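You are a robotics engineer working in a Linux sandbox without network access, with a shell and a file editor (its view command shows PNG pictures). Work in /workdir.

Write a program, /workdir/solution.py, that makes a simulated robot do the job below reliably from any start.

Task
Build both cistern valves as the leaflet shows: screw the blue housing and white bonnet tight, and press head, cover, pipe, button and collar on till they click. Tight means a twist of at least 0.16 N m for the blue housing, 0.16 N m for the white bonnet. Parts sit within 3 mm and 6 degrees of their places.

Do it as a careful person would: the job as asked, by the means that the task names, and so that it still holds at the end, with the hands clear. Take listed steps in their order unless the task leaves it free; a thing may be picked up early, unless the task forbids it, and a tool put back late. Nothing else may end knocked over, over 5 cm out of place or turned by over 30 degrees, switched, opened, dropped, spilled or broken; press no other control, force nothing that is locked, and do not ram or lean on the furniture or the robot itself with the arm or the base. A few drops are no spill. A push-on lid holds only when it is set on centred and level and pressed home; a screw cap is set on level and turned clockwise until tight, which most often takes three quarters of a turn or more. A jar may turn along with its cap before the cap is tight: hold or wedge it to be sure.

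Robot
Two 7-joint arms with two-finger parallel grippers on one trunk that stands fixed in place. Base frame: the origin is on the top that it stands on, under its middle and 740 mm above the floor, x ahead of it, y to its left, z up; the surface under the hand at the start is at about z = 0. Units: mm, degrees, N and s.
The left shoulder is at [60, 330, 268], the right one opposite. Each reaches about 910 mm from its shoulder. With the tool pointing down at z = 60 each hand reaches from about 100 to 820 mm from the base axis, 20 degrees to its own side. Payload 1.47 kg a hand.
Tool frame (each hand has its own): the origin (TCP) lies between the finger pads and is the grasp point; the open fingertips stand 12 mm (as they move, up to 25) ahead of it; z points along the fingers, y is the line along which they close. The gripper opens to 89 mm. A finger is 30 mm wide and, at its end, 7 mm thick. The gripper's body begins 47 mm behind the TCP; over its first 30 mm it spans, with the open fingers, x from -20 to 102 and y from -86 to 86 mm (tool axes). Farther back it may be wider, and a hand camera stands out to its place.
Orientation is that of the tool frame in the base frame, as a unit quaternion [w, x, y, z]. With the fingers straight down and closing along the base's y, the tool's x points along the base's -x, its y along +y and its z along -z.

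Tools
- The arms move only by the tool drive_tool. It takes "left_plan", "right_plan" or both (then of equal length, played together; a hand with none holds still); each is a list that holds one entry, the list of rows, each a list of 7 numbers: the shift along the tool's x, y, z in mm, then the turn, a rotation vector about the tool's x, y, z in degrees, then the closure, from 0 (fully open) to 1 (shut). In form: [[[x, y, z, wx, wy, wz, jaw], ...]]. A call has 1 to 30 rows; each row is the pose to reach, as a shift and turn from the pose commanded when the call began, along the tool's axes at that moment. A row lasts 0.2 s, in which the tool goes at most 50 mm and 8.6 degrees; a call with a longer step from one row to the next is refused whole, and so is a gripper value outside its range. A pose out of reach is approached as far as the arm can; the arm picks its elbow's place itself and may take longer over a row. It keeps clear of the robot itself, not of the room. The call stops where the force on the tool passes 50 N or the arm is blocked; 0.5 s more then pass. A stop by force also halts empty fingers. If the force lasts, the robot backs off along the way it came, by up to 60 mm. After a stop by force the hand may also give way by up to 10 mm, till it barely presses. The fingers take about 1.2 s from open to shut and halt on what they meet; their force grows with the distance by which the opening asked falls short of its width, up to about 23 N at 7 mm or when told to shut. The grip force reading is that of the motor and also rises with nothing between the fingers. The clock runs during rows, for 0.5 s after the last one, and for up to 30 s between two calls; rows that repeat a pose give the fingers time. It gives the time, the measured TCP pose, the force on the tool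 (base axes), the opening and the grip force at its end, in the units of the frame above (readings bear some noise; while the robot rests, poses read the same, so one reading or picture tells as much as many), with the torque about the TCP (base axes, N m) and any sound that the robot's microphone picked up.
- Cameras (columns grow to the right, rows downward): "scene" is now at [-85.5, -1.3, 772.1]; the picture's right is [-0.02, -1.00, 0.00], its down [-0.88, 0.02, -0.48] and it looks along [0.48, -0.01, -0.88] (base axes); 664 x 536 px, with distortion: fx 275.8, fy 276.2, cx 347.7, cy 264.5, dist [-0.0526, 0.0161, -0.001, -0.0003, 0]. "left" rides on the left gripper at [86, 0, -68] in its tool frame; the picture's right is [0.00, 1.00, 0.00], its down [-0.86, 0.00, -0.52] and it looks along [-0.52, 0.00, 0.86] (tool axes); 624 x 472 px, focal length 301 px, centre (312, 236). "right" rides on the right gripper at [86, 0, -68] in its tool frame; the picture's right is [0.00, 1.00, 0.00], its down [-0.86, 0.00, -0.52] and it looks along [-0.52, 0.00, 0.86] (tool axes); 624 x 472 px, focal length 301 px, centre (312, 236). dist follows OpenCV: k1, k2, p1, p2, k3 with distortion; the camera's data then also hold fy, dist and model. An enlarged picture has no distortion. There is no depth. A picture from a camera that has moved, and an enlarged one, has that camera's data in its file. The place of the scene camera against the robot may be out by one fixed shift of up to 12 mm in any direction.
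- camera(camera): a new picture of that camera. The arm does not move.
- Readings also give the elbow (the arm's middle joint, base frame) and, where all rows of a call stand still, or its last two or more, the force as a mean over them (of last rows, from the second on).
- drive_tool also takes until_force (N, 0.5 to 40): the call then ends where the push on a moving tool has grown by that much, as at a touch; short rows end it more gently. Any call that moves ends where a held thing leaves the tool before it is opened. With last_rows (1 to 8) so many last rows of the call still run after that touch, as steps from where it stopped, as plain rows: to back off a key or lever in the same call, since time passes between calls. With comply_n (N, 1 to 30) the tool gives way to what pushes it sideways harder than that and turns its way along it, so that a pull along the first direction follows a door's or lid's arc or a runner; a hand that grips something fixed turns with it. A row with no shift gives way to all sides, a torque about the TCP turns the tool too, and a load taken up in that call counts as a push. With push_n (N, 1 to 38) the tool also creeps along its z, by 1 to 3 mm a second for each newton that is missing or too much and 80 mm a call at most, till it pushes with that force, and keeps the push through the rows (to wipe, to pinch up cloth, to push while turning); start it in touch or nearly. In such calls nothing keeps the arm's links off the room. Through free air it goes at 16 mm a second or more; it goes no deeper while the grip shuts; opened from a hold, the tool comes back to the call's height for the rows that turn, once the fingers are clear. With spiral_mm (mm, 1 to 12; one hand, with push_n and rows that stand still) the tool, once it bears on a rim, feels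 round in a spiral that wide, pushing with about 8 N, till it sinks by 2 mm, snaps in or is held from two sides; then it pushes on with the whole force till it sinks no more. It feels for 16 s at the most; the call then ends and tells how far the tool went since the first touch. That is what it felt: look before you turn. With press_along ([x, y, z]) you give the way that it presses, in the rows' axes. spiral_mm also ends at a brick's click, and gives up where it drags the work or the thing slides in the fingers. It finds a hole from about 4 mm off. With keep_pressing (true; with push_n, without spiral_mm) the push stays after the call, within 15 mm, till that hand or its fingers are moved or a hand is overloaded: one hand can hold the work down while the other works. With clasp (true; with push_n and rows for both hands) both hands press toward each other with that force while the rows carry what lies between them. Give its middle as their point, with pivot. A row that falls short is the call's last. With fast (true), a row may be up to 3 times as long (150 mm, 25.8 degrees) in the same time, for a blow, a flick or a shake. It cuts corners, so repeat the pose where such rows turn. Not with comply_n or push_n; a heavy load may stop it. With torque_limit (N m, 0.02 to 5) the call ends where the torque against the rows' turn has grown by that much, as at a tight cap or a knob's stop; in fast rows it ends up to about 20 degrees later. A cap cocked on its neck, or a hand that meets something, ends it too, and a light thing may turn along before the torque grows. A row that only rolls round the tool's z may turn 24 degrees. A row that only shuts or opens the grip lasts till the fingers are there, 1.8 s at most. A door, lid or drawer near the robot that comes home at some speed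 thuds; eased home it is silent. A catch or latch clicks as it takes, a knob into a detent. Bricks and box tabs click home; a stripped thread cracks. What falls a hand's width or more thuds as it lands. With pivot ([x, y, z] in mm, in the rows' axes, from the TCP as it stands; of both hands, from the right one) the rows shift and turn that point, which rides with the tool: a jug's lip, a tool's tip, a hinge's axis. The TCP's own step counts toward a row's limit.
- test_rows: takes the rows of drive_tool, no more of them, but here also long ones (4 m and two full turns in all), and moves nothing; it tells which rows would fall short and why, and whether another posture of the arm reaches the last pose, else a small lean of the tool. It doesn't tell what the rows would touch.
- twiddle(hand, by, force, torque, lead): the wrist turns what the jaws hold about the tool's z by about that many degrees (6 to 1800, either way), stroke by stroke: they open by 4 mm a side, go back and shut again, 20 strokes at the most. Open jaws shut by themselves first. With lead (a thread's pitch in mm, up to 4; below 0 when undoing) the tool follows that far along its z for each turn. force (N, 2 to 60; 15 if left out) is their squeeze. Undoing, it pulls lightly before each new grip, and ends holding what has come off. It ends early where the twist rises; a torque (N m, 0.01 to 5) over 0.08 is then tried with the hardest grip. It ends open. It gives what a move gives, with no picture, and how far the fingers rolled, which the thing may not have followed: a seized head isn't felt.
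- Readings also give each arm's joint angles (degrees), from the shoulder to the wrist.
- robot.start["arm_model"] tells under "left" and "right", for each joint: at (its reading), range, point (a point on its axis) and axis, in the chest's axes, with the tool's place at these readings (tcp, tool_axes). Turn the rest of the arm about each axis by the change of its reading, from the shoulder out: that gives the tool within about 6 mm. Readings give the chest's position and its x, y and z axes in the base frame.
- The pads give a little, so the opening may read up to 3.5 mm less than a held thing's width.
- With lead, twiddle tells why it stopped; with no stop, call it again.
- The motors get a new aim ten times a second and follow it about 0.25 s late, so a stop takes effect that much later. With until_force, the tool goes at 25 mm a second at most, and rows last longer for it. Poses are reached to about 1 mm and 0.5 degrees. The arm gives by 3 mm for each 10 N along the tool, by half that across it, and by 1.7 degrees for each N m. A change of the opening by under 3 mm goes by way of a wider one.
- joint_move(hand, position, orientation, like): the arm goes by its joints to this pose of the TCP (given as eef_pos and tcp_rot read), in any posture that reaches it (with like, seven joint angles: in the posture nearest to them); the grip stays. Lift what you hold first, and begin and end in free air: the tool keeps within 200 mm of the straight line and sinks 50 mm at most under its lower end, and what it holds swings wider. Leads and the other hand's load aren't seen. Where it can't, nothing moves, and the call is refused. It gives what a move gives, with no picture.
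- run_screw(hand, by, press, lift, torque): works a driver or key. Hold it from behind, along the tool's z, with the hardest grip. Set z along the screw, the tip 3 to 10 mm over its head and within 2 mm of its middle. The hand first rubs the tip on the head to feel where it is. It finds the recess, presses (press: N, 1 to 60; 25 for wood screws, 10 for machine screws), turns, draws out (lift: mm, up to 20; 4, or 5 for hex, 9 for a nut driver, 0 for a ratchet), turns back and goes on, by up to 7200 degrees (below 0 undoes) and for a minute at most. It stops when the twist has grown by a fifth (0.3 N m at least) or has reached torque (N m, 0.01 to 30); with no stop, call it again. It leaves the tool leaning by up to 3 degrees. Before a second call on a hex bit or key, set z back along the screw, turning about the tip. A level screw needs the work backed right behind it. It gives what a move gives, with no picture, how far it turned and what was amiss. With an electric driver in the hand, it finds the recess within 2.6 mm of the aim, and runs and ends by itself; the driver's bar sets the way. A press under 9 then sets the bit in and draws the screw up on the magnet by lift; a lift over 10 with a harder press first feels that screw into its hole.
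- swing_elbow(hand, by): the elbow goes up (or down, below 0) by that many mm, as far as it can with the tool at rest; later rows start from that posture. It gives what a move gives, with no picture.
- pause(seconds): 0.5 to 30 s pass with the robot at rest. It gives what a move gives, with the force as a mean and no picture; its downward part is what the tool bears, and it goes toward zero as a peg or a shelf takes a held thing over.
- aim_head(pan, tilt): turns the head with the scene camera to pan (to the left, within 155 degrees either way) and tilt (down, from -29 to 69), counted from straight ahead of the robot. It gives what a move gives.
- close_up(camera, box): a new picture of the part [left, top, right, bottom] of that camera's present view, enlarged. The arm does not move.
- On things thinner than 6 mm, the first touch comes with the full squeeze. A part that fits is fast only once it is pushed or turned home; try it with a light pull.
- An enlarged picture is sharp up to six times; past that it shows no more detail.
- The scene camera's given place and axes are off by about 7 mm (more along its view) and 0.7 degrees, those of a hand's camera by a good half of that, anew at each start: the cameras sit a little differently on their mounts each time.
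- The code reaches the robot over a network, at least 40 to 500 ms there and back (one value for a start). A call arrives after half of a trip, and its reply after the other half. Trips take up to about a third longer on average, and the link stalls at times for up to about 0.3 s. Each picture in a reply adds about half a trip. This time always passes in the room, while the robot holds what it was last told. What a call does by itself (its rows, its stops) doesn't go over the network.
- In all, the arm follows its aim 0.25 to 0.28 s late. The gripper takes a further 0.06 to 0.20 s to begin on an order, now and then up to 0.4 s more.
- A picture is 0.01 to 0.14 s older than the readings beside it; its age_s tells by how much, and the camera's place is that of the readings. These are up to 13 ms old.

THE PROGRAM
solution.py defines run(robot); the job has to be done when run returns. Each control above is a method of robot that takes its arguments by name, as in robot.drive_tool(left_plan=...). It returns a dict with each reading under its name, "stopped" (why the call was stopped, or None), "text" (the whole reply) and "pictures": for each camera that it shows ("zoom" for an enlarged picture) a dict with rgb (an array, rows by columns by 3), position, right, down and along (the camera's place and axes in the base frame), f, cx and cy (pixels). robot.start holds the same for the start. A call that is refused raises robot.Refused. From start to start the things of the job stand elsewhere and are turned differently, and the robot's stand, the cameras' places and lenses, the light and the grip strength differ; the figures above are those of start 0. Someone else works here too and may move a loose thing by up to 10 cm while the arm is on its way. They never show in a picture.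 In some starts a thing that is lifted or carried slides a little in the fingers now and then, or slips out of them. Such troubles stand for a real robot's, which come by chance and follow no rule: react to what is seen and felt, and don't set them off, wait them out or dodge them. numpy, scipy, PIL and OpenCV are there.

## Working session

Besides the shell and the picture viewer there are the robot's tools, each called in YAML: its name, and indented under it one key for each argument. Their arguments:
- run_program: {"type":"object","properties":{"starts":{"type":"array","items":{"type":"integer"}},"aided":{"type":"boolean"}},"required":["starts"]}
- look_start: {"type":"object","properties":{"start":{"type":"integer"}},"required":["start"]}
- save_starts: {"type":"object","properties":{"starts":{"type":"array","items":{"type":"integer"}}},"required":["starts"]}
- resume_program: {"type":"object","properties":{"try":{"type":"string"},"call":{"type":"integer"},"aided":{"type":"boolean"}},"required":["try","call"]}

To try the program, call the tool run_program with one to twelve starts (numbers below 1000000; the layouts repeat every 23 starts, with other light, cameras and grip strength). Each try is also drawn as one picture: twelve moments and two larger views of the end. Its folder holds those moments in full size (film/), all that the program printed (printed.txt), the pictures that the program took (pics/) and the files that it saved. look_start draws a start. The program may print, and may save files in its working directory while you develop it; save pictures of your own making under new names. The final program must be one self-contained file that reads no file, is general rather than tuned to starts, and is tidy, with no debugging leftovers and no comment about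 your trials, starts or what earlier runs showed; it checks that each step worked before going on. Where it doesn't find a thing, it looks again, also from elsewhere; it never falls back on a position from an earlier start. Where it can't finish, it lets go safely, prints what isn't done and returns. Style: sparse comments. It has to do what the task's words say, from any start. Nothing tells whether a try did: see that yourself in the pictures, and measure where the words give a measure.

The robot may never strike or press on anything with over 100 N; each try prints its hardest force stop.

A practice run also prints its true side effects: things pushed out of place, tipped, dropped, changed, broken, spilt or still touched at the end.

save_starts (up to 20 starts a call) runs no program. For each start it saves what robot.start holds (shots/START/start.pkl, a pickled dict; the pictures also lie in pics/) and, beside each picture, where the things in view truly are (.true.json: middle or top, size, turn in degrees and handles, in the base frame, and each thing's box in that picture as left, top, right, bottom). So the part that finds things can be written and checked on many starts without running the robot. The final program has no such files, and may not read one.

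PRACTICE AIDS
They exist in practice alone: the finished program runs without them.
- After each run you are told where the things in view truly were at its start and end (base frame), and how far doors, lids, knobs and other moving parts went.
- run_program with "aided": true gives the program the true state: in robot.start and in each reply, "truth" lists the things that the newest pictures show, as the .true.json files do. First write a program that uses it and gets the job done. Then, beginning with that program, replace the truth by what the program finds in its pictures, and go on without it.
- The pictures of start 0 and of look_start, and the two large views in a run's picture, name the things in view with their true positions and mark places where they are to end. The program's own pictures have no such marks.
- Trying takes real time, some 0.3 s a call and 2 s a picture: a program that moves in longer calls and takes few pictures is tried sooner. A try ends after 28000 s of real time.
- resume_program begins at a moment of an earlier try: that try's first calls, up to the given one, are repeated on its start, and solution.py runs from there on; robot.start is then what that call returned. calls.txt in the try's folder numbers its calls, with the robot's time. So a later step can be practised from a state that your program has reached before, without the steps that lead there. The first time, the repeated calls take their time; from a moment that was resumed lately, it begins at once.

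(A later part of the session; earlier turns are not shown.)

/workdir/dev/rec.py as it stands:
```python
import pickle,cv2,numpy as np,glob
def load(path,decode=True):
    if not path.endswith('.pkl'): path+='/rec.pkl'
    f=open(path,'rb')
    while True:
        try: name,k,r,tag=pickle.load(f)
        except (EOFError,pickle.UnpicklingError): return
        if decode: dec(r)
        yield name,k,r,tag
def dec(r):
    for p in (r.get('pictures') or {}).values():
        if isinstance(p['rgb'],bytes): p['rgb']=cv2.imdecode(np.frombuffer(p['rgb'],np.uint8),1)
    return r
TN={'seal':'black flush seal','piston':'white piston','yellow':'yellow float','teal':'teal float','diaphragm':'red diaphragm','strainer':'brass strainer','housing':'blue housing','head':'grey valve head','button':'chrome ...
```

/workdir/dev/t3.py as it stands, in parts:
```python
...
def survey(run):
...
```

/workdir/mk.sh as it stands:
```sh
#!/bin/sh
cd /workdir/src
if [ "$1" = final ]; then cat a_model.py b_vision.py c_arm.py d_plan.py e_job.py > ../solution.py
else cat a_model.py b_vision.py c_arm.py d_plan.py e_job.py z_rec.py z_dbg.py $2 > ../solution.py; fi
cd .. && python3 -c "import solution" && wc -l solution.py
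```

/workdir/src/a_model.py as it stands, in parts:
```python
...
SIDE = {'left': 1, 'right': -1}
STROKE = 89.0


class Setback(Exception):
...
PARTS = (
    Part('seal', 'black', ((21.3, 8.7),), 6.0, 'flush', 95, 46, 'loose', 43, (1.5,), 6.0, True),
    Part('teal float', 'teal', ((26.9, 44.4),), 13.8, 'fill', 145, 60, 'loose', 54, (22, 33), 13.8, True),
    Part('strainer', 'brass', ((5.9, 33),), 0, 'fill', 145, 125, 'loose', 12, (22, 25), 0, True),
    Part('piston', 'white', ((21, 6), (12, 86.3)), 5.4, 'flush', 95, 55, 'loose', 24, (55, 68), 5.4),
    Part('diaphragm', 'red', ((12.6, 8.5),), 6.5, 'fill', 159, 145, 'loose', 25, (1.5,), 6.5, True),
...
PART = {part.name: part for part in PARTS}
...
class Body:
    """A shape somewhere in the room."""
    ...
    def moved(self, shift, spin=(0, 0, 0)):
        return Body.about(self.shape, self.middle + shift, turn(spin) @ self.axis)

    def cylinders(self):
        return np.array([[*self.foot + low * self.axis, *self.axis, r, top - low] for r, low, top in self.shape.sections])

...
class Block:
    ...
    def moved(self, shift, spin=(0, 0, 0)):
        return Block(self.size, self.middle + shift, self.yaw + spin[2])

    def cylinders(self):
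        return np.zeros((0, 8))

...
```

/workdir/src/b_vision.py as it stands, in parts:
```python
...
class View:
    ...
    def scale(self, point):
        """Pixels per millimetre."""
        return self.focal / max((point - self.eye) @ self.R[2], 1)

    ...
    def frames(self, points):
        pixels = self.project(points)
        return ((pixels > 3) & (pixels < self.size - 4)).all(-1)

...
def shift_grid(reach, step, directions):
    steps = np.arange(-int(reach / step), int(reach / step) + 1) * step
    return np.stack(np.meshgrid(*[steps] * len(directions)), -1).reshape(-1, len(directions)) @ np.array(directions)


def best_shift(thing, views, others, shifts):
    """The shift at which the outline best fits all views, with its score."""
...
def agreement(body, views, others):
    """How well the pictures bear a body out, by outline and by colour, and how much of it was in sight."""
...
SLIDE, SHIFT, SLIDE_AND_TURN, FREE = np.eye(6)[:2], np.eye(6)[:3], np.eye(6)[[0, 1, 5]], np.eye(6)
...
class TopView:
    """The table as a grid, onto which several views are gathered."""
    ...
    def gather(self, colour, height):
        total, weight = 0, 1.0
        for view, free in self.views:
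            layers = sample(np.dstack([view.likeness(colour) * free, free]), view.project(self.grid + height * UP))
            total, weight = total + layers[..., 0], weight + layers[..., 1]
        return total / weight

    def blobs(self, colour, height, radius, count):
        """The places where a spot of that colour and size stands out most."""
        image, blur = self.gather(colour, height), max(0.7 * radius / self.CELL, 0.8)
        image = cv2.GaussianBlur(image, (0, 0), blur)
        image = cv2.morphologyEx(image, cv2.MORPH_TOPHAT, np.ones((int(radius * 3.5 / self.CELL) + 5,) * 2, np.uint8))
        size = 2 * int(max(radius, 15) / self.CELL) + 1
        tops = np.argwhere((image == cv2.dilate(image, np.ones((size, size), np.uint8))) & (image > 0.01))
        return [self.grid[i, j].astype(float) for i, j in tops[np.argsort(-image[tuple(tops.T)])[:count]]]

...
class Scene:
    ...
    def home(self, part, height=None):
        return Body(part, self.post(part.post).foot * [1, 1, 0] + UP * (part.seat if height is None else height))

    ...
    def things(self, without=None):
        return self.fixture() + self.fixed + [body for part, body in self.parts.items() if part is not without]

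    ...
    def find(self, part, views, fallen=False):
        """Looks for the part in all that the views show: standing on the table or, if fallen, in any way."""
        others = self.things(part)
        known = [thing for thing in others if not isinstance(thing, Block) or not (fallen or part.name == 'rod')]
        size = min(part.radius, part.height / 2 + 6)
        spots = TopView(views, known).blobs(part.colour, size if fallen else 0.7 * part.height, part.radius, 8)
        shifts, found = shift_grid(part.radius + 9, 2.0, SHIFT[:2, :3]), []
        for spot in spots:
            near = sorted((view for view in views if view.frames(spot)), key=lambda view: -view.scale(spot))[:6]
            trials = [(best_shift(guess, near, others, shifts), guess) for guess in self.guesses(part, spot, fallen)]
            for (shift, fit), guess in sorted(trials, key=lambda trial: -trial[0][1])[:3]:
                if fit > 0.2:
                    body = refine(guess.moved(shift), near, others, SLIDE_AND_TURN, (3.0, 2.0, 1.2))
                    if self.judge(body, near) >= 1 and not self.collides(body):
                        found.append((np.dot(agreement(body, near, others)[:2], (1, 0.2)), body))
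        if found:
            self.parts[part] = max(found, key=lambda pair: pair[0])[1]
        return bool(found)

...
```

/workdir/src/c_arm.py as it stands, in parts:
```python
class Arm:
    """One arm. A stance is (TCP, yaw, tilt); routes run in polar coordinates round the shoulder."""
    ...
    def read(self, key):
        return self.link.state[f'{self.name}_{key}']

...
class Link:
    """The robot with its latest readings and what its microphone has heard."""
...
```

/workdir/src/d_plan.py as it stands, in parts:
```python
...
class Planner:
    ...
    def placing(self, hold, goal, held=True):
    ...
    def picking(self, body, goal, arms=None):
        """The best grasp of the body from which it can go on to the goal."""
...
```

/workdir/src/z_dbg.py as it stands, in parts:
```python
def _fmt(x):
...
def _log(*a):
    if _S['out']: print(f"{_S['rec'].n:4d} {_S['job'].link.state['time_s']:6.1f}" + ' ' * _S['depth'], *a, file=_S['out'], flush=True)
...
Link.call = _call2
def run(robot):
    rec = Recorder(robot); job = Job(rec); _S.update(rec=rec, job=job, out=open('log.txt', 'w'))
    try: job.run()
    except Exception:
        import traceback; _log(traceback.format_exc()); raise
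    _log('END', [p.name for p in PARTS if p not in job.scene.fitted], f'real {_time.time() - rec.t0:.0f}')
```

```bash
cd /workdir && cat > dev/t4.py <<'EOF'
exec(open('/workdir/dev/t3.py').read().split("if __name__")[0])
for f in ('c_arm','d_plan','e_job'): exec(open(f'/workdir/src/{f}.py').read())
exec(open('/workdir/src/z_dbg.py').read().split('_TN =')[0])
class Fake:
    Refused=KeyError
    def __init__(s,start): s.start=start
    def test_rows(s,**k): return {'text':'every row is in reach'}
for run in sys.argv[1:]:
    sc,S,Rg,truth=survey(run)
    p=PART['collar']; top=TopView(S,sc.things(p)); spots=top.blobs(p.colour,.7*p.height,p.radius,8); print([x[:2].tolist() for x in spots])
    for spot in spots[:3]:
        near = sorted((view for view in S if view.frames(spot)), key=lambda view: -view.scale(spot))[:6]
        b=Body(p,spot); sh,f=best_shift(b,near,sc.things(p),shift_grid(35,2,SHIFT[:2,:3])); print(spot+sh,f,agreement(b.moved(sh),near,sc.things(p)))
    link=Link(Fake(next(load(run))[2])); arms=[Arm(link,n) for n in SIDE]
    for p in PARTS:
        if p in sc.parts:
            t=time.time(); pl=Planner(sc,arms,p); m=pl.picking(sc.parts[p],'post'); print(p.name,_fmt(m),m and _fmt(pl.placing(m.hold,'post').stance),round(time.time()-t,1))
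        sc.parts[p]=sc.home(p); sc.fitted.append(p)
EOF
python3 dev/t4.py runs/014_start3
```

```text
True
17.516923189163208
[[748.0, -484.0], [748.0, -538.0], [748.0, -349.0], [748.0, 485.0], [748.0, -247.0], [31.0, 230.0], [748.0, 698.0], [145.0, -625.0]]
[ 778. -452.    0.] 0.16979933071264358 (np.float64(0.18622532345433593), np.float64(0.7600634258297795), np.float64(3.5217391304347827))
[ 780. -516.    0.] 0.10362191233340108 (np.float64(0.13100491044804688), np.float64(0.8238716489744282), np.float64(2.7382948986722573))
[ 782. -359.    0.] 0.1293870702809152 (np.float64(0.16660252835053566), np.float64(0.8300121176317993), np.float64(2.7750368497690747))
seal <move post <hold left [0.0, 0.0, 25.3] 0.0> ([212.7, 554.8, 25.3] 165.82 0.00) open 59> ([194.7, 159.5, 71.3] 58.32 0.00) 0.2
teal float <move post <hold left [0.0, 0.0, 44.2] 0.0> ([24.7, -136.1, 44.2] 15.67 0.00) open 70> ([194.7, 54.5, 104.2] 46.06 0.00) 0.3
strainer <move post <hold right [0.0, 0.0, 47.1] 0.0> ([294.0, -241.3, 47.1] -89.24 0.00) open 28> ([194.7, 54.5, 172.1] -39.31 0.00) 0.2
piston <move post <hold left [0.0, 0.0, 80.1] 0.0> ([353.2, 360.2, 80.1] 115.87 0.00) open 40> ([194.7, 159.5, 135.1] 58.32 0.00) 0.3
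diaphragm <move post <hold left [0.0, 0.0, 26.6] 0.0> ([371.0, 166.5, 26.6] 82.27 0.00) open 41> ([194.7, 54.5, 171.6] 46.06 0.00) 0.2
yellow float <move post <hold right [0.0, 0.0, 37.8] 0.0> ([227.6, 299.9, 37.8] -34.90 0.00) open 59> ([194.7, 159.5, 98.8] -35.39 0.00) 0.3
bonnet <move post <hold right [0.0, 0.0, 33.9] 0.0> ([396.4, 38.5, 33.9] -62.39 0.00) open 58> ([194.7, 54.5, 166.9] -39.31 0.00) 0.3
housing <move post <hold right [0.0, 0.0, 103.8] 0.0> ([7.8, 170.2, 103.8] -14.04 0.00) open 72> ([194.7, 159.5, 133.8] -35.39 0.00) 0.3
cover <move post <hold left [0.0, 0.0, 27.3] 0.0> ([263.3, -146.2, 27.3] 43.12 0.00) open 54> ([194.7, 54.5, 196.3] 46.06 0.00) 0.3
head <move post <hold right [0.0, 0.0, 31.6] 0.0> ([108.0, 188.3, 31.6] 14.71 0.00) open 73> ([194.7, 159.5, 171.6] -35.39 0.00) 0.7
pipe <move post <hold left [-7.9, 0.0, 62.5] 12.0> ([100.0, -60.5, 62.8] 25.13 12.00) open 34> ([198.2, -4.4, 92.8] -47.82 12.00) 10.5
rod <move post <hold right [0.0, 0.0, 109.0] 0.0> ([319.7, 27.5, 115.0] -55.99 0.00) open 24> ([194.7, 159.5, 205.0] -35.39 0.00) 0.3
spring <move post <hold right [0.0, 0.0, 30.2] 0.0> ([174.6, -94.7, 30.2] -45.97 0.00) open 32> ([194.7, 159.5, 200.2] -35.39 0.00) 0.5
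button <move post <hold right [-1.2, 0.0, 30.4] 12.0> ([158.5, 379.7, 29.9] -17.49 12.00) open 46> ([199.0, 156.5, 221.9] -35.39 12.00) 3.8
```

```bash
cd /workdir && python3 - <<'EOF'
s=open('src/b_vision.py').read()
s=s.replace('''    def blobs(self, colour, height, radius, count):
        """The places where a spot of that colour and size stands out most."""
        image, blur = self.gather(colour, height), max(0.7 * radius / self.CELL, 0.8)
        image = cv2.GaussianBlur(image, (0, 0), blur)
        image = cv2.morphologyEx(image, cv2.MORPH_TOPHAT, np.ones((int(radius * 3.5 / self.CELL) + 5,) * 2, np.uint8))
        size = 2 * int(max(radius, 15) / self.CELL) + 1
''','''    def blobs(self, shape, height, count):
        """The places where a spot of the shape's colour and size stands out most."""
        image = cv2.GaussianBlur(self.gather(shape.colour, height), (0, 0), max(0.7 * shape.radius / self.CELL, 0.8))
        line = np.ones((1, int((3 * shape.radius + shape.height + 20) / self.CELL)), np.uint8)
        image -= np.maximum(*[cv2.morphologyEx(image, cv2.MORPH_OPEN, kernel) for kernel in (line, line.T)])
        size = 2 * int(max(shape.radius, 15) / self.CELL) + 1
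''')
s=s.replace("blobs(part.colour, size if fallen else 0.7 * part.height, part.radius, 8)","blobs(part, size if fallen else 0.7 * part.height, 12)")
s=s.replace('''body))
        if found:''','''body))
            if found and max(score for score, _ in found) > 0.92:
                break
        if found:''')
open('src/b_vision.py','w').write(s)
EOF
./mk.sh; python3 dev/t3.py runs/014_start3 | tail -n +2
```

```text
1553 solution.py
True
13.839662551879883
[194.73  99.52  14.65] [319.94  -0.44  11.  ] -0.020586508739656346 [472.02  56.63   0.  ]
seal:0.4/0.97/0.51 teal float:0.3/0.97/0.48 strainer:0.3/0.91/0.66 piston:0.8/0.90/0.79 diaphragm:1.1/0.96/0.85 yellow float:0.4/0.93/0.63 bonnet:0.8/0.94/0.88 housing:0.9/0.94/0.69 cover:0.7/0.89/0.64 head:0.7/0.86/0.75 pipe:1.1/0.83/0.56 rod:0.5/0.92/0.68 spring:0.8/0.68/0.74 button:0.9/0.73/0.52 collar:2.0/0.82/0.39
```

run_program:
  starts: [0,1,3,8,12,14]
  aided: true

```text
start 0: the program crashed; ended at 118 s after 75 calls; force stops 0; side effects: valve seal is still touched; picture: runs/015_start0/film.png
truly, at the start (base frame, mm): black flush seal middle [287.0, 101.0, 5.0], turned -165.0 degrees; white piston middle [448.0, 224.0, 44.0], turned 44.0 degrees; yellow float middle [362.0, 196.0, 15.0], turned 129.0 degrees; orange push rod middle [420.0, -122.0, 59.0], turned -90.0 degrees; button spring middle [388.0, 100.0, 11.0], turned 39.0 degrees; teal float middle [237.0, -253.0, 23.0], turned -106.0 degrees; brass strainer middle [195.0, 62.0, 17.0], turned -61.0 degrees; red diaphragm middle [186.0, -55.0, 5.0], turned 80.0 degrees; blue housing middle [190.0, 275.0, 59.0], turned 133.0 degrees; grey valve head middle [470.0, 79.0, 15.0], turned -44.0 degrees; chrome push button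 middle [180.0, 152.0, 9.0], turned 107.0 degrees; button collar middle [397.0, 336.0, 21.0], turned 152.0 degrees; white bonnet middle [464.0, -300.0, 23.0], turned 153.0 degrees; green cover middle [371.0, -44.0, 9.0], turned 176.0 degrees; purple refill pipe middle [484.0, -124.0, 30.0], turned 32.0 degrees; leaflet middle [668.0, -140.0, 133.0], turned -97.0 degrees
truly, at the end (base frame, mm): black flush seal middle [294.0, 12.0, 117.0], turned 177.0 degrees; white piston middle [448.0, 224.0, 44.0], turned 44.0 degrees; yellow float middle [362.0, 196.0, 15.0], turned 129.0 degrees; orange push rod middle [420.0, -122.0, 59.0], turned -90.0 degrees; button spring middle [388.0, 100.0, 11.0], turned 39.0 degrees; teal float middle [237.0, -253.0, 23.0], turned -106.0 degrees; brass strainer middle [195.0, 62.0, 17.0], turned -61.0 degrees; red diaphragm middle [186.0, -55.0, 5.0], turned 80.0 degrees; blue housing middle [190.0, 275.0, 59.0], turned 133.0 degrees; grey valve head middle [470.0, 79.0, 15.0], turned -44.0 degrees; chrome push button middle [180.0, 152.0, 9.0], turned 107.0 degrees; button collar middle [397.0, 336.0, 21.0], turned 152.0 degrees; white bonnet middle [464.0, -300.0, 23.0], turned 153.0 degrees; green cover middle [371.0, -44.0, 9.0], turned 176.0 degrees; purple refill pipe middle [484.0, -124.0, 30.0], turned 32.0 degrees; leaflet middle [668.0, -140.0, 133.0], turned -97.0 degrees
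Traceback (most recent call last):
  File "solution.py", line 1550, in run
    try: job.run()
         ~~~~~~~^^
  File "solution.py", line 1463, in run
    if not self.build(part):
           ~~~~~~~~~~^^^^^^
  File "solution.py", line 1520, in g
    try: r = f(self, *a, **k)
             ~^^^^^^^^^^^^^^^
  File "solution.py", line 1453, in build
    self.step(part)
    ~~~~~~~~~^^^^^^
  File "solution.py", line 1423, in step
    return self.fit() if goal == 'post' else self.set_down(goal)
           ~~~~~~~~^^
  File "solution.py", line 1520, in g
    try: r = f(self, *a, **k)
             ~^^^^^^^^^^^^^^^
  File "solution.py", line 1372, in fit
    move = self.carry('post', part.entry - part.seat + 16)
  File "solution.py", line 1332, in carry
    if not self.check_hold():
           ~~~~~~~~~~~~~~~^^
  File "solution.py", line 1316, in check_hold
    seen = self.scene.track(hold.body(), self.close_look(hold.arm, hold.body(), 16), hold.arm.pose()[1])
  File "solution.py", line 1520, in g
    try: r = f(self, *a, **k)
             ~^^^^^^^^^^^^^^^
  File "solution.py", line 683, in track
    near = refine(body, [view], [], freedoms, (1.0, 0.7))
  File "solution.py", line 457, in refine
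    points, gaps, gradients = map(np.concatenate, zip(*[view.residuals(thing, others, reach) for view in views]))
                                                        ~~~~~~~~~~~~~~^^^^^^^^^^^^^^^^^^^^^^
  File "solution.py", line 399, in residuals
    points, pixels, normals, _ = self.edges(thing, others)
                                 ~~~~~~~~~~^^^^^^^^^^^^^^^
  File "solution.py", line 378, in edges
    seen = self.shows(points, others)
  File "solution.py", line 352, in shows
    seen &= ~behind_cylinders(points, self.eye, np.concatenate([thing.cylinders() for thing in things]))
                                                ~~~~~~~~~~~~~~^^^^^^^^^^^^^^^^^^^^^^^^^^^^^^^^^^^^^^^^^
ValueError: need at least one array to concatenate

start 1: the program crashed; ended at 125 s after 76 calls; force stops 0; side effects: valve seal is still touched; picture: runs/015_start1/film.png
truly, at the start (base frame, mm): black flush seal middle [389.0, 238.0, 5.0], turned 178.0 degrees; white piston middle [402.0, 491.0, 44.0], turned 34.0 degrees; orange push rod middle [420.0, 128.0, 59.0], turned -90.0 degrees; button spring middle [520.0, 60.0, 11.0], turned -82.0 degrees; teal float middle [501.0, 233.0, 23.0], turned -58.0 degrees; brass strainer middle [203.0, 170.0, 17.0], turned 152.0 degrees; red diaphragm middle [104.0, -74.0, 5.0], turned -14.0 degrees; blue housing middle [410.0, 394.0, 59.0], turned 150.0 degrees; grey valve head middle [168.0, 255.0, 15.0], turned -50.0 degrees; chrome push button middle [291.0, 603.0, 9.0], turned -129.0 degrees; button collar middle [303.0, 484.0, 21.0], turned 89.0 degrees; white bonnet middle [301.0, -24.0, 23.0], turned 44.0 degrees; green cover middle [461.0, -26.0, 9.0], turned 104.0 degrees; purple refill pipe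 middle [318.0, -111.0, 30.0], turned 112.0 degrees; leaflet middle [675.0, 247.0, 133.0], turned -86.0 degrees
truly, at the end (base frame, mm): black flush seal middle [295.0, 260.0, 117.0], turned 137.0 degrees; orange push rod middle [420.0, 128.0, 59.0], turned -90.0 degrees; button spring middle [520.0, 60.0, 11.0], turned -82.0 degrees; teal float middle [501.0, 233.0, 23.0], turned -58.0 degrees; brass strainer middle [203.0, 170.0, 17.0], turned 152.0 degrees; red diaphragm middle [104.0, -74.0, 5.0], turned -14.0 degrees; blue housing middle [410.0, 394.0, 59.0], turned 150.0 degrees; grey valve head middle [168.0, 255.0, 15.0], turned -50.0 degrees; button collar middle [303.0, 484.0, 21.0], turned 89.0 degrees; white bonnet middle [301.0, -24.0, 23.0], turned 44.0 degrees; green cover middle [461.0, -26.0, 9.0], turned 104.0 degrees; purple refill pipe middle [318.0, -111.0, 30.0], turned 112.0 degrees; leaflet middle [675.0, 247.0, 133.0], turned -86.0 degrees
Traceback (most recent call last):
  File "solution.py", line 1550, in run
    try: job.run()
         ~~~~~~~^^
  File "solution.py", line 1463, in run
    if not self.build(part):
           ~~~~~~~~~~^^^^^^
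  File "solution.py", line 1520, in g
    try: r = f(self, *a, **k)
             ~^^^^^^^^^^^^^^^
  File "solution.py", line 1453, in build
    self.step(part)
    ~~~~~~~~~^^^^^^
  File "solution.py", line 1423, in step
    return self.fit() if goal == 'post' else self.set_down(goal)
           ~~~~~~~~^^
  File "solution.py", line 1520, in g
    try: r = f(self, *a, **k)
             ~^^^^^^^^^^^^^^^
  File "solution.py", line 1372, in fit
    move = self.carry('post', part.entry - part.seat + 16)
  File "solution.py", line 1332, in carry
    if not self.check_hold():
           ~~~~~~~~~~~~~~~^^
  File "solution.py", line 1316, in check_hold
    seen = self.scene.track(hold.body(), self.close_look(hold.arm, hold.body(), 16), hold.arm.pose()[1])
  File "solution.py", line 1520, in g
    try: r = f(self, *a, **k)
             ~^^^^^^^^^^^^^^^
  File "solution.py", line 683, in track
    near = refine(body, [view], [], freedoms, (1.0, 0.7))
  File "solution.py", line 457, in refine
    points, gaps, gradients = map(np.concatenate, zip(*[view.residuals(thing, others, reach) for view in views]))
                                                        ~~~~~~~~~~~~~~^^^^^^^^^^^^^^^^^^^^^^
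  File "solution.py", line 399, in residuals
    points, pixels, normals, _ = self.edges(thing, others)
                                 ~~~~~~~~~~^^^^^^^^^^^^^^^
  File "solution.py", line 378, in edges
    seen = self.shows(points, others)
  File "solution.py", line 352, in shows
    seen &= ~behind_cylinders(points, self.eye, np.concatenate([thing.cylinders() for thing in things]))
                                                ~~~~~~~~~~~~~~^^^^^^^^^^^^^^^^^^^^^^^^^^^^^^^^^^^^^^^^^
ValueError: need at least one array to concatenate

start 3: the program crashed; ended at 140 s after 72 calls; force stops 0; side effects: valve seal is still touched; picture: runs/015_start3/film.png
truly, at the start (base frame, mm): black flush seal middle [213.0, 555.0, 5.0], turned 55.0 degrees; white piston middle [354.0, 360.0, 44.0], turned -174.0 degrees; yellow float middle [228.0, 300.0, 15.0], turned -45.0 degrees; orange push rod middle [320.0, 28.0, 59.0], turned -90.0 degrees; button spring middle [175.0, -94.0, 11.0], turned 80.0 degrees; teal float middle [25.0, -136.0, 23.0], turned -55.0 degrees; brass strainer middle [294.0, -241.0, 17.0], turned -67.0 degrees; red diaphragm middle [372.0, 167.0, 5.0], turned 169.0 degrees; blue housing middle [8.0, 171.0, 59.0], turned 160.0 degrees; grey valve head middle [108.0, 189.0, 15.0], turned -62.0 degrees; button collar middle [313.0, 545.0, 21.0], turned 109.0 degrees; white bonnet middle [397.0, 39.0, 23.0], turned 22.0 degrees; green cover middle [264.0, -146.0, 9.0], turned 168.0 degrees; purple refill pipe middle [96.0, -62.0, 30.0], turned -81.0 degrees; leaflet middle [570.0, 52.0, 133.0], turned -92.0 degrees
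truly, at the end (base frame, mm): black flush seal middle [195.0, 159.0, 116.0], turned -52.0 degrees; white piston middle [354.0, 360.0, 44.0], turned -174.0 degrees; yellow float middle [228.0, 300.0, 15.0], turned -45.0 degrees; orange push rod middle [320.0, 28.0, 59.0], turned -90.0 degrees; button spring middle [175.0, -94.0, 11.0], turned 80.0 degrees; teal float middle [25.0, -136.0, 23.0], turned -55.0 degrees; brass strainer middle [294.0, -241.0, 17.0], turned -67.0 degrees; blue housing middle [8.0, 171.0, 59.0], turned 160.0 degrees; grey valve head middle [108.0, 189.0, 15.0], turned -62.0 degrees; button collar middle [313.0, 545.0, 21.0], turned 109.0 degrees; white bonnet middle [397.0, 39.0, 23.0], turned 22.0 degrees; green cover middle [264.0, -146.0, 9.0], turned 168.0 degrees; purple refill pipe middle [96.0, -62.0, 30.0], turned -81.0 degrees; leaflet middle [570.0, 52.0, 133.0], turned -92.0 degrees
Traceback (most recent call last):
  File "solution.py", line 1550, in run
    try: job.run()
         ~~~~~~~^^
  File "solution.py", line 1463, in run
    if not self.build(part):
           ~~~~~~~~~~^^^^^^
  File "solution.py", line 1520, in g
    try: r = f(self, *a, **k)
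             ~^^^^^^^^^^^^^^^
  File "solution.py", line 1453, in build
    self.step(part)
    ~~~~~~~~~^^^^^^
  File "solution.py", line 1423, in step
    return self.fit() if goal == 'post' else self.set_down(goal)
           ~~~~~~~~^^
  File "solution.py", line 1520, in g
    try: r = f(self, *a, **k)
             ~^^^^^^^^^^^^^^^
  File "solution.py", line 1372, in fit
    move = self.carry('post', part.entry - part.seat + 16)
  File "solution.py", line 1332, in carry
    if not self.check_hold():
           ~~~~~~~~~~~~~~~^^
  File "solution.py", line 1316, in check_hold
    seen = self.scene.track(hold.body(), self.close_look(hold.arm, hold.body(), 16), hold.arm.pose()[1])
  File "solution.py", line 1520, in g
    try: r = f(self, *a, **k)
             ~^^^^^^^^^^^^^^^
  File "solution.py", line 683, in track
    near = refine(body, [view], [], freedoms, (1.0, 0.7))
  File "solution.py", line 457, in refine
    points, gaps, gradients = map(np.concatenate, zip(*[view.residuals(thing, others, reach) for view in views]))
                                                        ~~~~~~~~~~~~~~^^^^^^^^^^^^^^^^^^^^^^
  File "solution.py", line 399, in residuals
    points, pixels, normals, _ = self.edges(thing, others)
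                                 ~~~~~~~~~~^^^^^^^^^^^^^^^
  File "solution.py", line 378, in edges
    seen = self.shows(points, others)
  File "solution.py", line 352, in shows
    seen &= ~behind_cylinders(points, self.eye, np.concatenate([thing.cylinders() for thing in things]))
                                                ~~~~~~~~~~~~~~^^^^^^^^^^^^^^^^^^^^^^^^^^^^^^^^^^^^^^^^^
ValueError: need at least one array to concatenate

start 8: the program crashed; ended at 106 s after 75 calls; force stops 0; side effects: valve seal is still touched; picture: runs/015_start8/film.png
truly, at the start (base frame, mm): black flush seal middle [217.0, 135.0, 5.0], turned -8.0 degrees; white piston middle [436.0, 135.0, 44.0], turned 45.0 degrees; yellow float middle [166.0, -64.0, 15.0], turned -95.0 degrees; orange push rod middle [370.0, -222.0, 59.0], turned -90.0 degrees; button spring middle [341.0, -359.0, 11.0], turned -140.0 degrees; teal float middle [91.0, -200.0, 23.0], turned 151.0 degrees; brass strainer middle [361.0, -62.0, 17.0], turned 156.0 degrees; red diaphragm middle [315.0, -418.0, 5.0], turned -167.0 degrees; blue housing middle [187.0, 270.0, 59.0], turned -99.0 degrees; grey valve head middle [396.0, 278.0, 15.0], turned 27.0 degrees; chrome push button middle [112.0, 161.0, 9.0], turned -41.0 degrees; button collar middle [207.0, 38.0, 21.0], turned 144.0 degrees; white bonnet middle [450.0, -137.0, 23.0], turned 179.0 degrees; green cover middle [378.0, -497.0, 9.0], turned 135.0 degrees; purple refill pipe middle [459.0, -218.0, 30.0], turned -28.0 degrees; leaflet middle [629.0, -98.0, 133.0], turned -92.0 degrees
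truly, at the end (base frame, mm): black flush seal middle [244.0, -89.0, 116.0], turned -23.0 degrees; white piston middle [436.0, 135.0, 44.0], turned 45.0 degrees; yellow float middle [166.0, -64.0, 15.0], turned -95.0 degrees; orange push rod middle [370.0, -222.0, 59.0], turned -90.0 degrees; button spring middle [341.0, -359.0, 11.0], turned -140.0 degrees; teal float middle [91.0, -200.0, 23.0], turned 151.0 degrees; red diaphragm middle [315.0, -418.0, 5.0], turned -167.0 degrees; blue housing middle [187.0, 270.0, 59.0], turned -99.0 degrees; grey valve head middle [396.0, 278.0, 15.0], turned 27.0 degrees; chrome push button middle [112.0, 161.0, 9.0], turned -41.0 degrees; button collar middle [207.0, 38.0, 21.0], turned 144.0 degrees; green cover middle [378.0, -497.0, 9.0], turned 135.0 degrees; purple refill pipe middle [459.0, -218.0, 30.0], turned -28.0 degrees; leaflet middle [629.0, -98.0, 133.0], turned -92.0 degrees
Traceback (most recent call last):
  File "solution.py", line 1550, in run
    try: job.run()
         ~~~~~~~^^
  File "solution.py", line 1463, in run
    if not self.build(part):
           ~~~~~~~~~~^^^^^^
  File "solution.py", line 1520, in g
    try: r = f(self, *a, **k)
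             ~^^^^^^^^^^^^^^^
  File "solution.py", line 1453, in build
    self.step(part)
    ~~~~~~~~~^^^^^^
  File "solution.py", line 1423, in step
    return self.fit() if goal == 'post' else self.set_down(goal)
           ~~~~~~~~^^
  File "solution.py", line 1520, in g
    try: r = f(self, *a, **k)
             ~^^^^^^^^^^^^^^^
  File "solution.py", line 1372, in fit
    move = self.carry('post', part.entry - part.seat + 16)
  File "solution.py", line 1332, in carry
    if not self.check_hold():
           ~~~~~~~~~~~~~~~^^
  File "solution.py", line 1316, in check_hold
    seen = self.scene.track(hold.body(), self.close_look(hold.arm, hold.body(), 16), hold.arm.pose()[1])
  File "solution.py", line 1520, in g
    try: r = f(self, *a, **k)
             ~^^^^^^^^^^^^^^^
  File "solution.py", line 683, in track
    near = refine(body, [view], [], freedoms, (1.0, 0.7))
  File "solution.py", line 457, in refine
    points, gaps, gradients = map(np.concatenate, zip(*[view.residuals(thing, others, reach) for view in views]))
                                                        ~~~~~~~~~~~~~~^^^^^^^^^^^^^^^^^^^^^^
  File "solution.py", line 399, in residuals
    points, pixels, normals, _ = self.edges(thing, others)
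                                 ~~~~~~~~~~^^^^^^^^^^^^^^^
  File "solution.py", line 378, in edges
    seen = self.shows(points, others)
  File "solution.py", line 352, in shows
    seen &= ~behind_cylinders(points, self.eye, np.concatenate([thing.cylinders() for thing in things]))
                                                ~~~~~~~~~~~~~~^^^^^^^^^^^^^^^^^^^^^^^^^^^^^^^^^^^^^^^^^
ValueError: need at least one array to concatenate

start 12: the program crashed; ended at 141 s after 95 calls; force stops 0; side effects: valve seal is still touched; picture: runs/015_start12/film.png
truly, at the start (base frame, mm): black flush seal middle [204.0, 330.0, 5.0], turned 105.0 degrees; white piston middle [382.0, 50.0, 44.0], turned 169.0 degrees; yellow float middle [76.0, 195.0, 15.0], turned -49.0 degrees; orange push rod middle [420.0, -22.0, 59.0], turned -90.0 degrees; button spring middle [291.0, 212.0, 11.0], turned -43.0 degrees; teal float middle [191.0, -297.0, 23.0], turned 79.0 degrees; brass strainer middle [272.0, -100.0, 17.0], turned -96.0 degrees; red diaphragm middle [440.0, 49.0, 5.0], turned -178.0 degrees; blue housing middle [403.0, 193.0, 59.0], turned -60.0 degrees; grey valve head middle [335.0, 327.0, 15.0], turned 74.0 degrees; chrome push button middle [416.0, 323.0, 9.0], turned 151.0 degrees; button collar middle [239.0, 478.0, 21.0], turned 52.0 degrees; white bonnet middle [410.0, -205.0, 23.0], turned 83.0 degrees; green cover middle [321.0, -129.0, 9.0], turned -122.0 degrees; purple refill pipe middle [160.0, -36.0, 30.0], turned -16.0 degrees
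truly, at the end (base frame, mm): black flush seal middle [294.0, 110.0, 116.0], turned 2.0 degrees; white piston middle [382.0, 50.0, 44.0], turned 169.0 degrees; yellow float middle [76.0, 195.0, 15.0], turned -49.0 degrees; orange push rod middle [420.0, -22.0, 59.0], turned -90.0 degrees; button spring middle [291.0, 212.0, 11.0], turned -43.0 degrees; teal float middle [191.0, -297.0, 23.0], turned 79.0 degrees; brass strainer middle [272.0, -100.0, 17.0], turned -96.0 degrees; blue housing middle [403.0, 193.0, 59.0], turned -60.0 degrees; grey valve head middle [335.0, 327.0, 15.0], turned 74.0 degrees; chrome push button middle [416.0, 323.0, 9.0], turned 151.0 degrees; button collar middle [239.0, 478.0, 21.0], turned 52.0 degrees; white bonnet middle [410.0, -205.0, 23.0], turned 83.0 degrees; green cover middle [321.0, -129.0, 9.0], turned -122.0 degrees; purple refill pipe middle [160.0, -36.0, 30.0], turned -16.0 degrees; leaflet middle [682.0, 59.0, 133.0], turned -81.0 degrees
Traceback (most recent call last):
  File "solution.py", line 1550, in run
    try: job.run()
         ~~~~~~~^^
  File "solution.py", line 1463, in run
    if not self.build(part):
           ~~~~~~~~~~^^^^^^
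  File "solution.py", line 1520, in g
    try: r = f(self, *a, **k)
             ~^^^^^^^^^^^^^^^
  File "solution.py", line 1453, in build
    self.step(part)
    ~~~~~~~~~^^^^^^
  File "solution.py", line 1423, in step
    return self.fit() if goal == 'post' else self.set_down(goal)
           ~~~~~~~~^^
  File "solution.py", line 1520, in g
    try: r = f(self, *a, **k)
             ~^^^^^^^^^^^^^^^
  File "solution.py", line 1372, in fit
    move = self.carry('post', part.entry - part.seat + 16)
  File "solution.py", line 1332, in carry
    if not self.check_hold():
           ~~~~~~~~~~~~~~~^^
  File "solution.py", line 1316, in check_hold
    seen = self.scene.track(hold.body(), self.close_look(hold.arm, hold.body(), 16), hold.arm.pose()[1])
  File "solution.py", line 1520, in g
    try: r = f(self, *a, **k)
             ~^^^^^^^^^^^^^^^
  File "solution.py", line 683, in track
    near = refine(body, [view], [], freedoms, (1.0, 0.7))
  File "solution.py", line 457, in refine
    points, gaps, gradients = map(np.concatenate, zip(*[view.residuals(thing, others, reach) for view in views]))
                                                        ~~~~~~~~~~~~~~^^^^^^^^^^^^^^^^^^^^^^
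  File "solution.py", line 399, in residuals
    points, pixels, normals, _ = self.edges(thing, others)
                                 ~~~~~~~~~~^^^^^^^^^^^^^^^
  File "solution.py", line 378, in edges
    seen = self.shows(points, others)
  File "solution.py", line 352, in shows
    seen &= ~behind_cylinders(points, self.eye, np.concatenate([thing.cylinders() for thing in things]))
                                                ~~~~~~~~~~~~~~^^^^^^^^^^^^^^^^^^^^^^^^^^^^^^^^^^^^^^^^^
ValueError: need at least one array to concatenate

start 14: the program crashed; ended at 121 s after 75 calls; force stops 0; side effects: valve seal is still touched; picture: runs/015_start14/film.png
truly, at the start (base frame, mm): black flush seal middle [368.0, 127.0, 5.0], turned -169.0 degrees; white piston middle [218.0, 175.0, 44.0], turned 11.0 degrees; yellow float middle [296.0, 206.0, 15.0], turned -57.0 degrees; orange push rod middle [370.0, -122.0, 59.0], turned -90.0 degrees; button spring middle [256.0, -260.0, 11.0], turned -11.0 degrees; teal float middle [137.0, -137.0, 23.0], turned -134.0 degrees; brass strainer middle [205.0, -201.0, 17.0], turned -59.0 degrees; red diaphragm middle [427.0, -42.0, 5.0], turned -147.0 degrees; blue housing middle [328.0, 3.0, 59.0], turned -7.0 degrees; grey valve head middle [206.0, 318.0, 15.0], turned -125.0 degrees; chrome push button middle [289.0, 326.0, 9.0], turned 103.0 degrees; button collar middle [-5.0, 103.0, 21.0], turned 45.0 degrees; white bonnet middle [104.0, -230.0, 23.0], turned -108.0 degrees; green cover middle [388.0, -302.0, 9.0], turned -159.0 degrees; purple refill pipe middle [313.0, -78.0, 30.0], turned -16.0 degrees; leaflet middle [612.0, 62.0, 133.0], turned -106.0 degrees
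truly, at the end (base frame, mm): black flush seal middle [245.0, 11.0, 115.0], turned 124.0 degrees; white piston middle [218.0, 175.0, 44.0], turned 11.0 degrees; yellow float middle [296.0, 206.0, 15.0], turned -57.0 degrees; orange push rod middle [370.0, -122.0, 59.0], turned -90.0 degrees; button spring middle [256.0, -260.0, 11.0], turned -11.0 degrees; teal float middle [137.0, -137.0, 23.0], turned -134.0 degrees; brass strainer middle [205.0, -201.0, 17.0], turned -59.0 degrees; blue housing middle [328.0, 3.0, 59.0], turned -7.0 degrees; grey valve head middle [206.0, 318.0, 15.0], turned -125.0 degrees; chrome push button middle [289.0, 326.0, 9.0], turned 103.0 degrees; button collar middle [-5.0, 103.0, 21.0], turned 45.0 degrees; white bonnet middle [104.0, -230.0, 23.0], turned -108.0 degrees; green cover middle [388.0, -302.0, 9.0], turned -159.0 degrees; purple refill pipe middle [313.0, -78.0, 30.0], turned -16.0 degrees; leaflet middle [612.0, 62.0, 133.0], turned -106.0 degrees
Traceback (most recent call last):
  File "solution.py", line 1550, in run
    try: job.run()
         ~~~~~~~^^
  File "solution.py", line 1463, in run
    if not self.build(part):
           ~~~~~~~~~~^^^^^^
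  File "solution.py", line 1520, in g
    try: r = f(self, *a, **k)
             ~^^^^^^^^^^^^^^^
  File "solution.py", line 1453, in build
    self.step(part)
    ~~~~~~~~~^^^^^^
  File "solution.py", line 1423, in step
    return self.fit() if goal == 'post' else self.set_down(goal)
           ~~~~~~~~^^
  File "solution.py", line 1520, in g
    try: r = f(self, *a, **k)
             ~^^^^^^^^^^^^^^^
  File "solution.py", line 1372, in fit
    move = self.carry('post', part.entry - part.seat + 16)
  File "solution.py", line 1332, in carry
    if not self.check_hold():
           ~~~~~~~~~~~~~~~^^
  File "solution.py", line 1316, in check_hold
    seen = self.scene.track(hold.body(), self.close_look(hold.arm, hold.body(), 16), hold.arm.pose()[1])
  File "solution.py", line 1520, in g
    try: r = f(self, *a, **k)
             ~^^^^^^^^^^^^^^^
  File "solution.py", line 683, in track
    near = refine(body, [view], [], freedoms, (1.0, 0.7))
  File "solution.py", line 457, in refine
    points, gaps, gradients = map(np.concatenate, zip(*[view.residuals(thing, others, reach) for view in views]))
                                                        ~~~~~~~~~~~~~~^^^^^^^^^^^^^^^^^^^^^^
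  File "solution.py", line 399, in residuals
    points, pixels, normals, _ = self.edges(thing, others)
                                 ~~~~~~~~~~^^^^^^^^^^^^^^^
  File "solution.py", line 378, in edges
    seen = self.shows(points, others)
  File "solution.py", line 352, in shows
    seen &= ~behind_cylinders(points, self.eye, np.concatenate([thing.cylinders() for thing in things]))
                                                ~~~~~~~~~~~~~~^^^^^^^^^^^^^^^^^^^^^^^^^^^^^^^^^^^^^^^^^
ValueError: need at least one array to concatenate
```

```bash
cd /workdir && python3 - <<'EOF'
s=open('src/b_vision.py').read()
s=s.replace("np.concatenate([thing.cylinders() for thing in things]))","np.concatenate([NO_CYLINDERS] + [thing.cylinders() for thing in things]))")
open('src/b_vision.py','w').write(s)
s=open('src/a_model.py').read()
s=s.replace("return np.zeros((0, 8))","return NO_CYLINDERS").replace("STROKE = 89.0\n","STROKE = 89.0\nNO_CYLINDERS = np.zeros((0, 8))\n")
open('src/a_model.py','w').write(s)
s=open('src/z_dbg.py').read()
s=s.replace("_log(traceback.format_exc()); raise","_log(traceback.format_exc()); _print('CRASH')")
s=s.replace("def run(robot):","_print = print\ndef print(*a, **k):\n    if k: _print(*a, **k)\n    else: _log('PRINT', *a)\ndef run(robot):")
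s=s.replace("if p not in job.scene.fitted], f'real {_time.time() - rec.t0:.0f}')","if p not in job.scene.fitted], f'real {_time.time() - rec.t0:.0f}'); _print(len(job.scene.fitted), 'fitted')")
open('src/z_dbg.py','w').write(s)
EOF
./mk.sh; grep -v '= find ' runs/015_start12/log.txt | head -40 | cut -c1-220
```

```text
1558 solution.py
   0    0.0 > survey [6] (left right) 
  40   59.9 < survey -> [12]  (50s)
  40   59.9 = find_fixture [12] -> True  
  40   59.9 > circle right [295.0, 50.0, 14.6] 290 {'points': array([[ 2.36207506e+02, -9.75739001e+01,  3.28448544e+01],
       [ 2.59469181e+02, -9.86420341e+01,  3.29765480e+01],
       [ 2.83109155e+02, -9.92349032e+01,  3.30496447e+01],
       [ 3.06890845e+02, -9.92349032e+01,  3.30496447e+01],
       [ 3.30530819e+02, -9.86420341e+01,  3.29765480e+01],
       [ 3.53792494e+02, -9.75739001e+01,  3.28448544e+01],
       [ 2.34841968e+02, -7.77705090e+01,  3.32674553e+01],
       [ 2.58509405e+02, -7.91715001e+01,  3.34715939e+01],
       [ 2.82760504e+02, -7.99782065e+01,  3.35891392e+01],
       [ 3.07239496e+02, -7.99782065e+01,  3.35891392e+01],
       [ 3.31490595e+02, -7.91715001e+01,  3.34715939e+01],
       [ 3.55158032e+02, -7.77705090e+01,  3.32674553e+01],
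       [ 2.33076718e+02, -5.76070683e+01,  3.38137577e+01],
       [ 2.57194003e+02, -5.94955018e+01,  3.41500691e+01],
       [ 2.82265295e+02, -6.06485501e+01,  3.43554156e+01],
       [ 3.07734705e+02, -6.06485501e+01,  3.43554156e+01],
       [ 3.32805997e+02, -5.94955018e+01,  3.41500691e+01],
       [ 3.56923282e+02, -5.76070683e+01,  3.38137577e+01],
       [ 2.30776238e+02, -3.68036737e+01,  3.45257006e+01],
       [ 2.55311555e+02, -3.94036380e+01,  3.51210223e+01],
       [ 2.81510891e+02, -4.11581743e+01,  3.55227638e+01],
       [ 3.08489109e+02, -4.11581743e+01,  3.55227638e+01],
       [ 3.34688445e+02, -3.94036380e+01,  3.51210223e+01],
       [ 3.59223762e+02, -3.68036737e+01,  3.45257006e+01],
       [ 2.27843935e+02, -1.48335145e+01,  3.54331772e+01],
       [ 2.52507098e+02, -1.83721870e+01,  3.65675420e+01],
       [ 2.80241347e+02, -2.12411735e+01,  3.74872308e+01],
       [ 3.09758653e+02, -2.12411735e+01,  3.74872308e+01],
       [ 3.37492902e+02, -1.83721870e+01,  3.65675420e+01],
       [ 3.62156065e+02, -1.48335145e+01,  3.54331772e+01],
       [ 2.24503483e+02,  9.16493649e+00,  3.64669663e+01],
       [ 2.48377604e+02,  4.99001054e+00,  3.86975057e+01],
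       [ 2.77796856e+02,  1.75446124e-01,  4.12697851e+01],
       [ 3.12203144e+02,  1.75446124e-01,  4.12697851e+01],
       [ 3.41622396e+02,  4.99001054e+00,  3.86975057e+01],
       [ 3.65496517e+02,  9.16493649e+00,  3.64669663e+01],
       [ 2.21913719e+02,  3.58882724e+01,  3.72684357e+01],
```

run_program:
  starts: [3]
  aided: true

```text
start 3: the program ran to its end; ended at 2310 s after 2058 calls; force stops 0; side effects: none; picture: runs/016_start3/film.png
truly, at the start (base frame, mm): black flush seal middle [213.0, 555.0, 5.0], turned 55.0 degrees; white piston middle [354.0, 360.0, 44.0], turned -174.0 degrees; yellow float middle [228.0, 300.0, 15.0], turned -45.0 degrees; orange push rod middle [320.0, 28.0, 59.0], turned -90.0 degrees; button spring middle [175.0, -94.0, 11.0], turned 80.0 degrees; teal float middle [25.0, -136.0, 23.0], turned -55.0 degrees; brass strainer middle [294.0, -241.0, 17.0], turned -67.0 degrees; red diaphragm middle [372.0, 167.0, 5.0], turned 169.0 degrees; blue housing middle [8.0, 171.0, 59.0], turned 160.0 degrees; grey valve head middle [108.0, 189.0, 15.0], turned -62.0 degrees; button collar middle [313.0, 545.0, 21.0], turned 109.0 degrees; white bonnet middle [397.0, 39.0, 23.0], turned 22.0 degrees; green cover middle [264.0, -146.0, 9.0], turned 168.0 degrees; purple refill pipe middle [96.0, -62.0, 30.0], turned -81.0 degrees; leaflet middle [570.0, 52.0, 133.0], turned -92.0 degrees
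truly, at the end (base frame, mm): black flush seal middle [195.0, 160.0, 51.0], turned -48.0 degrees; white piston middle [194.0, 160.0, 99.0], turned 128.0 degrees; yellow float middle [194.0, 160.0, 76.0], turned -60.0 degrees; orange push rod middle [320.0, 28.0, 59.0], turned -90.0 degrees; button spring middle [175.0, -94.0, 11.0], turned 80.0 degrees; teal float middle [195.0, 55.0, 83.0], turned -26.0 degrees; red diaphragm middle [195.0, 56.0, 150.0], turned 107.0 degrees; blue housing middle [8.0, 171.0, 59.0], turned 160.0 degrees; grey valve head middle [108.0, 189.0, 15.0], turned -62.0 degrees; chrome push button middle [154.0, 382.0, 9.0], turned -87.0 degrees; button collar middle [313.0, 545.0, 21.0], turned 109.0 degrees; white bonnet middle [195.0, 55.0, 156.0], turned 47.0 degrees; green cover middle [264.0, -146.0, 9.0], turned 168.0 degrees; purple refill pipe middle [96.0, -62.0, 30.0], turned -81.0 degrees
7 fitted
```

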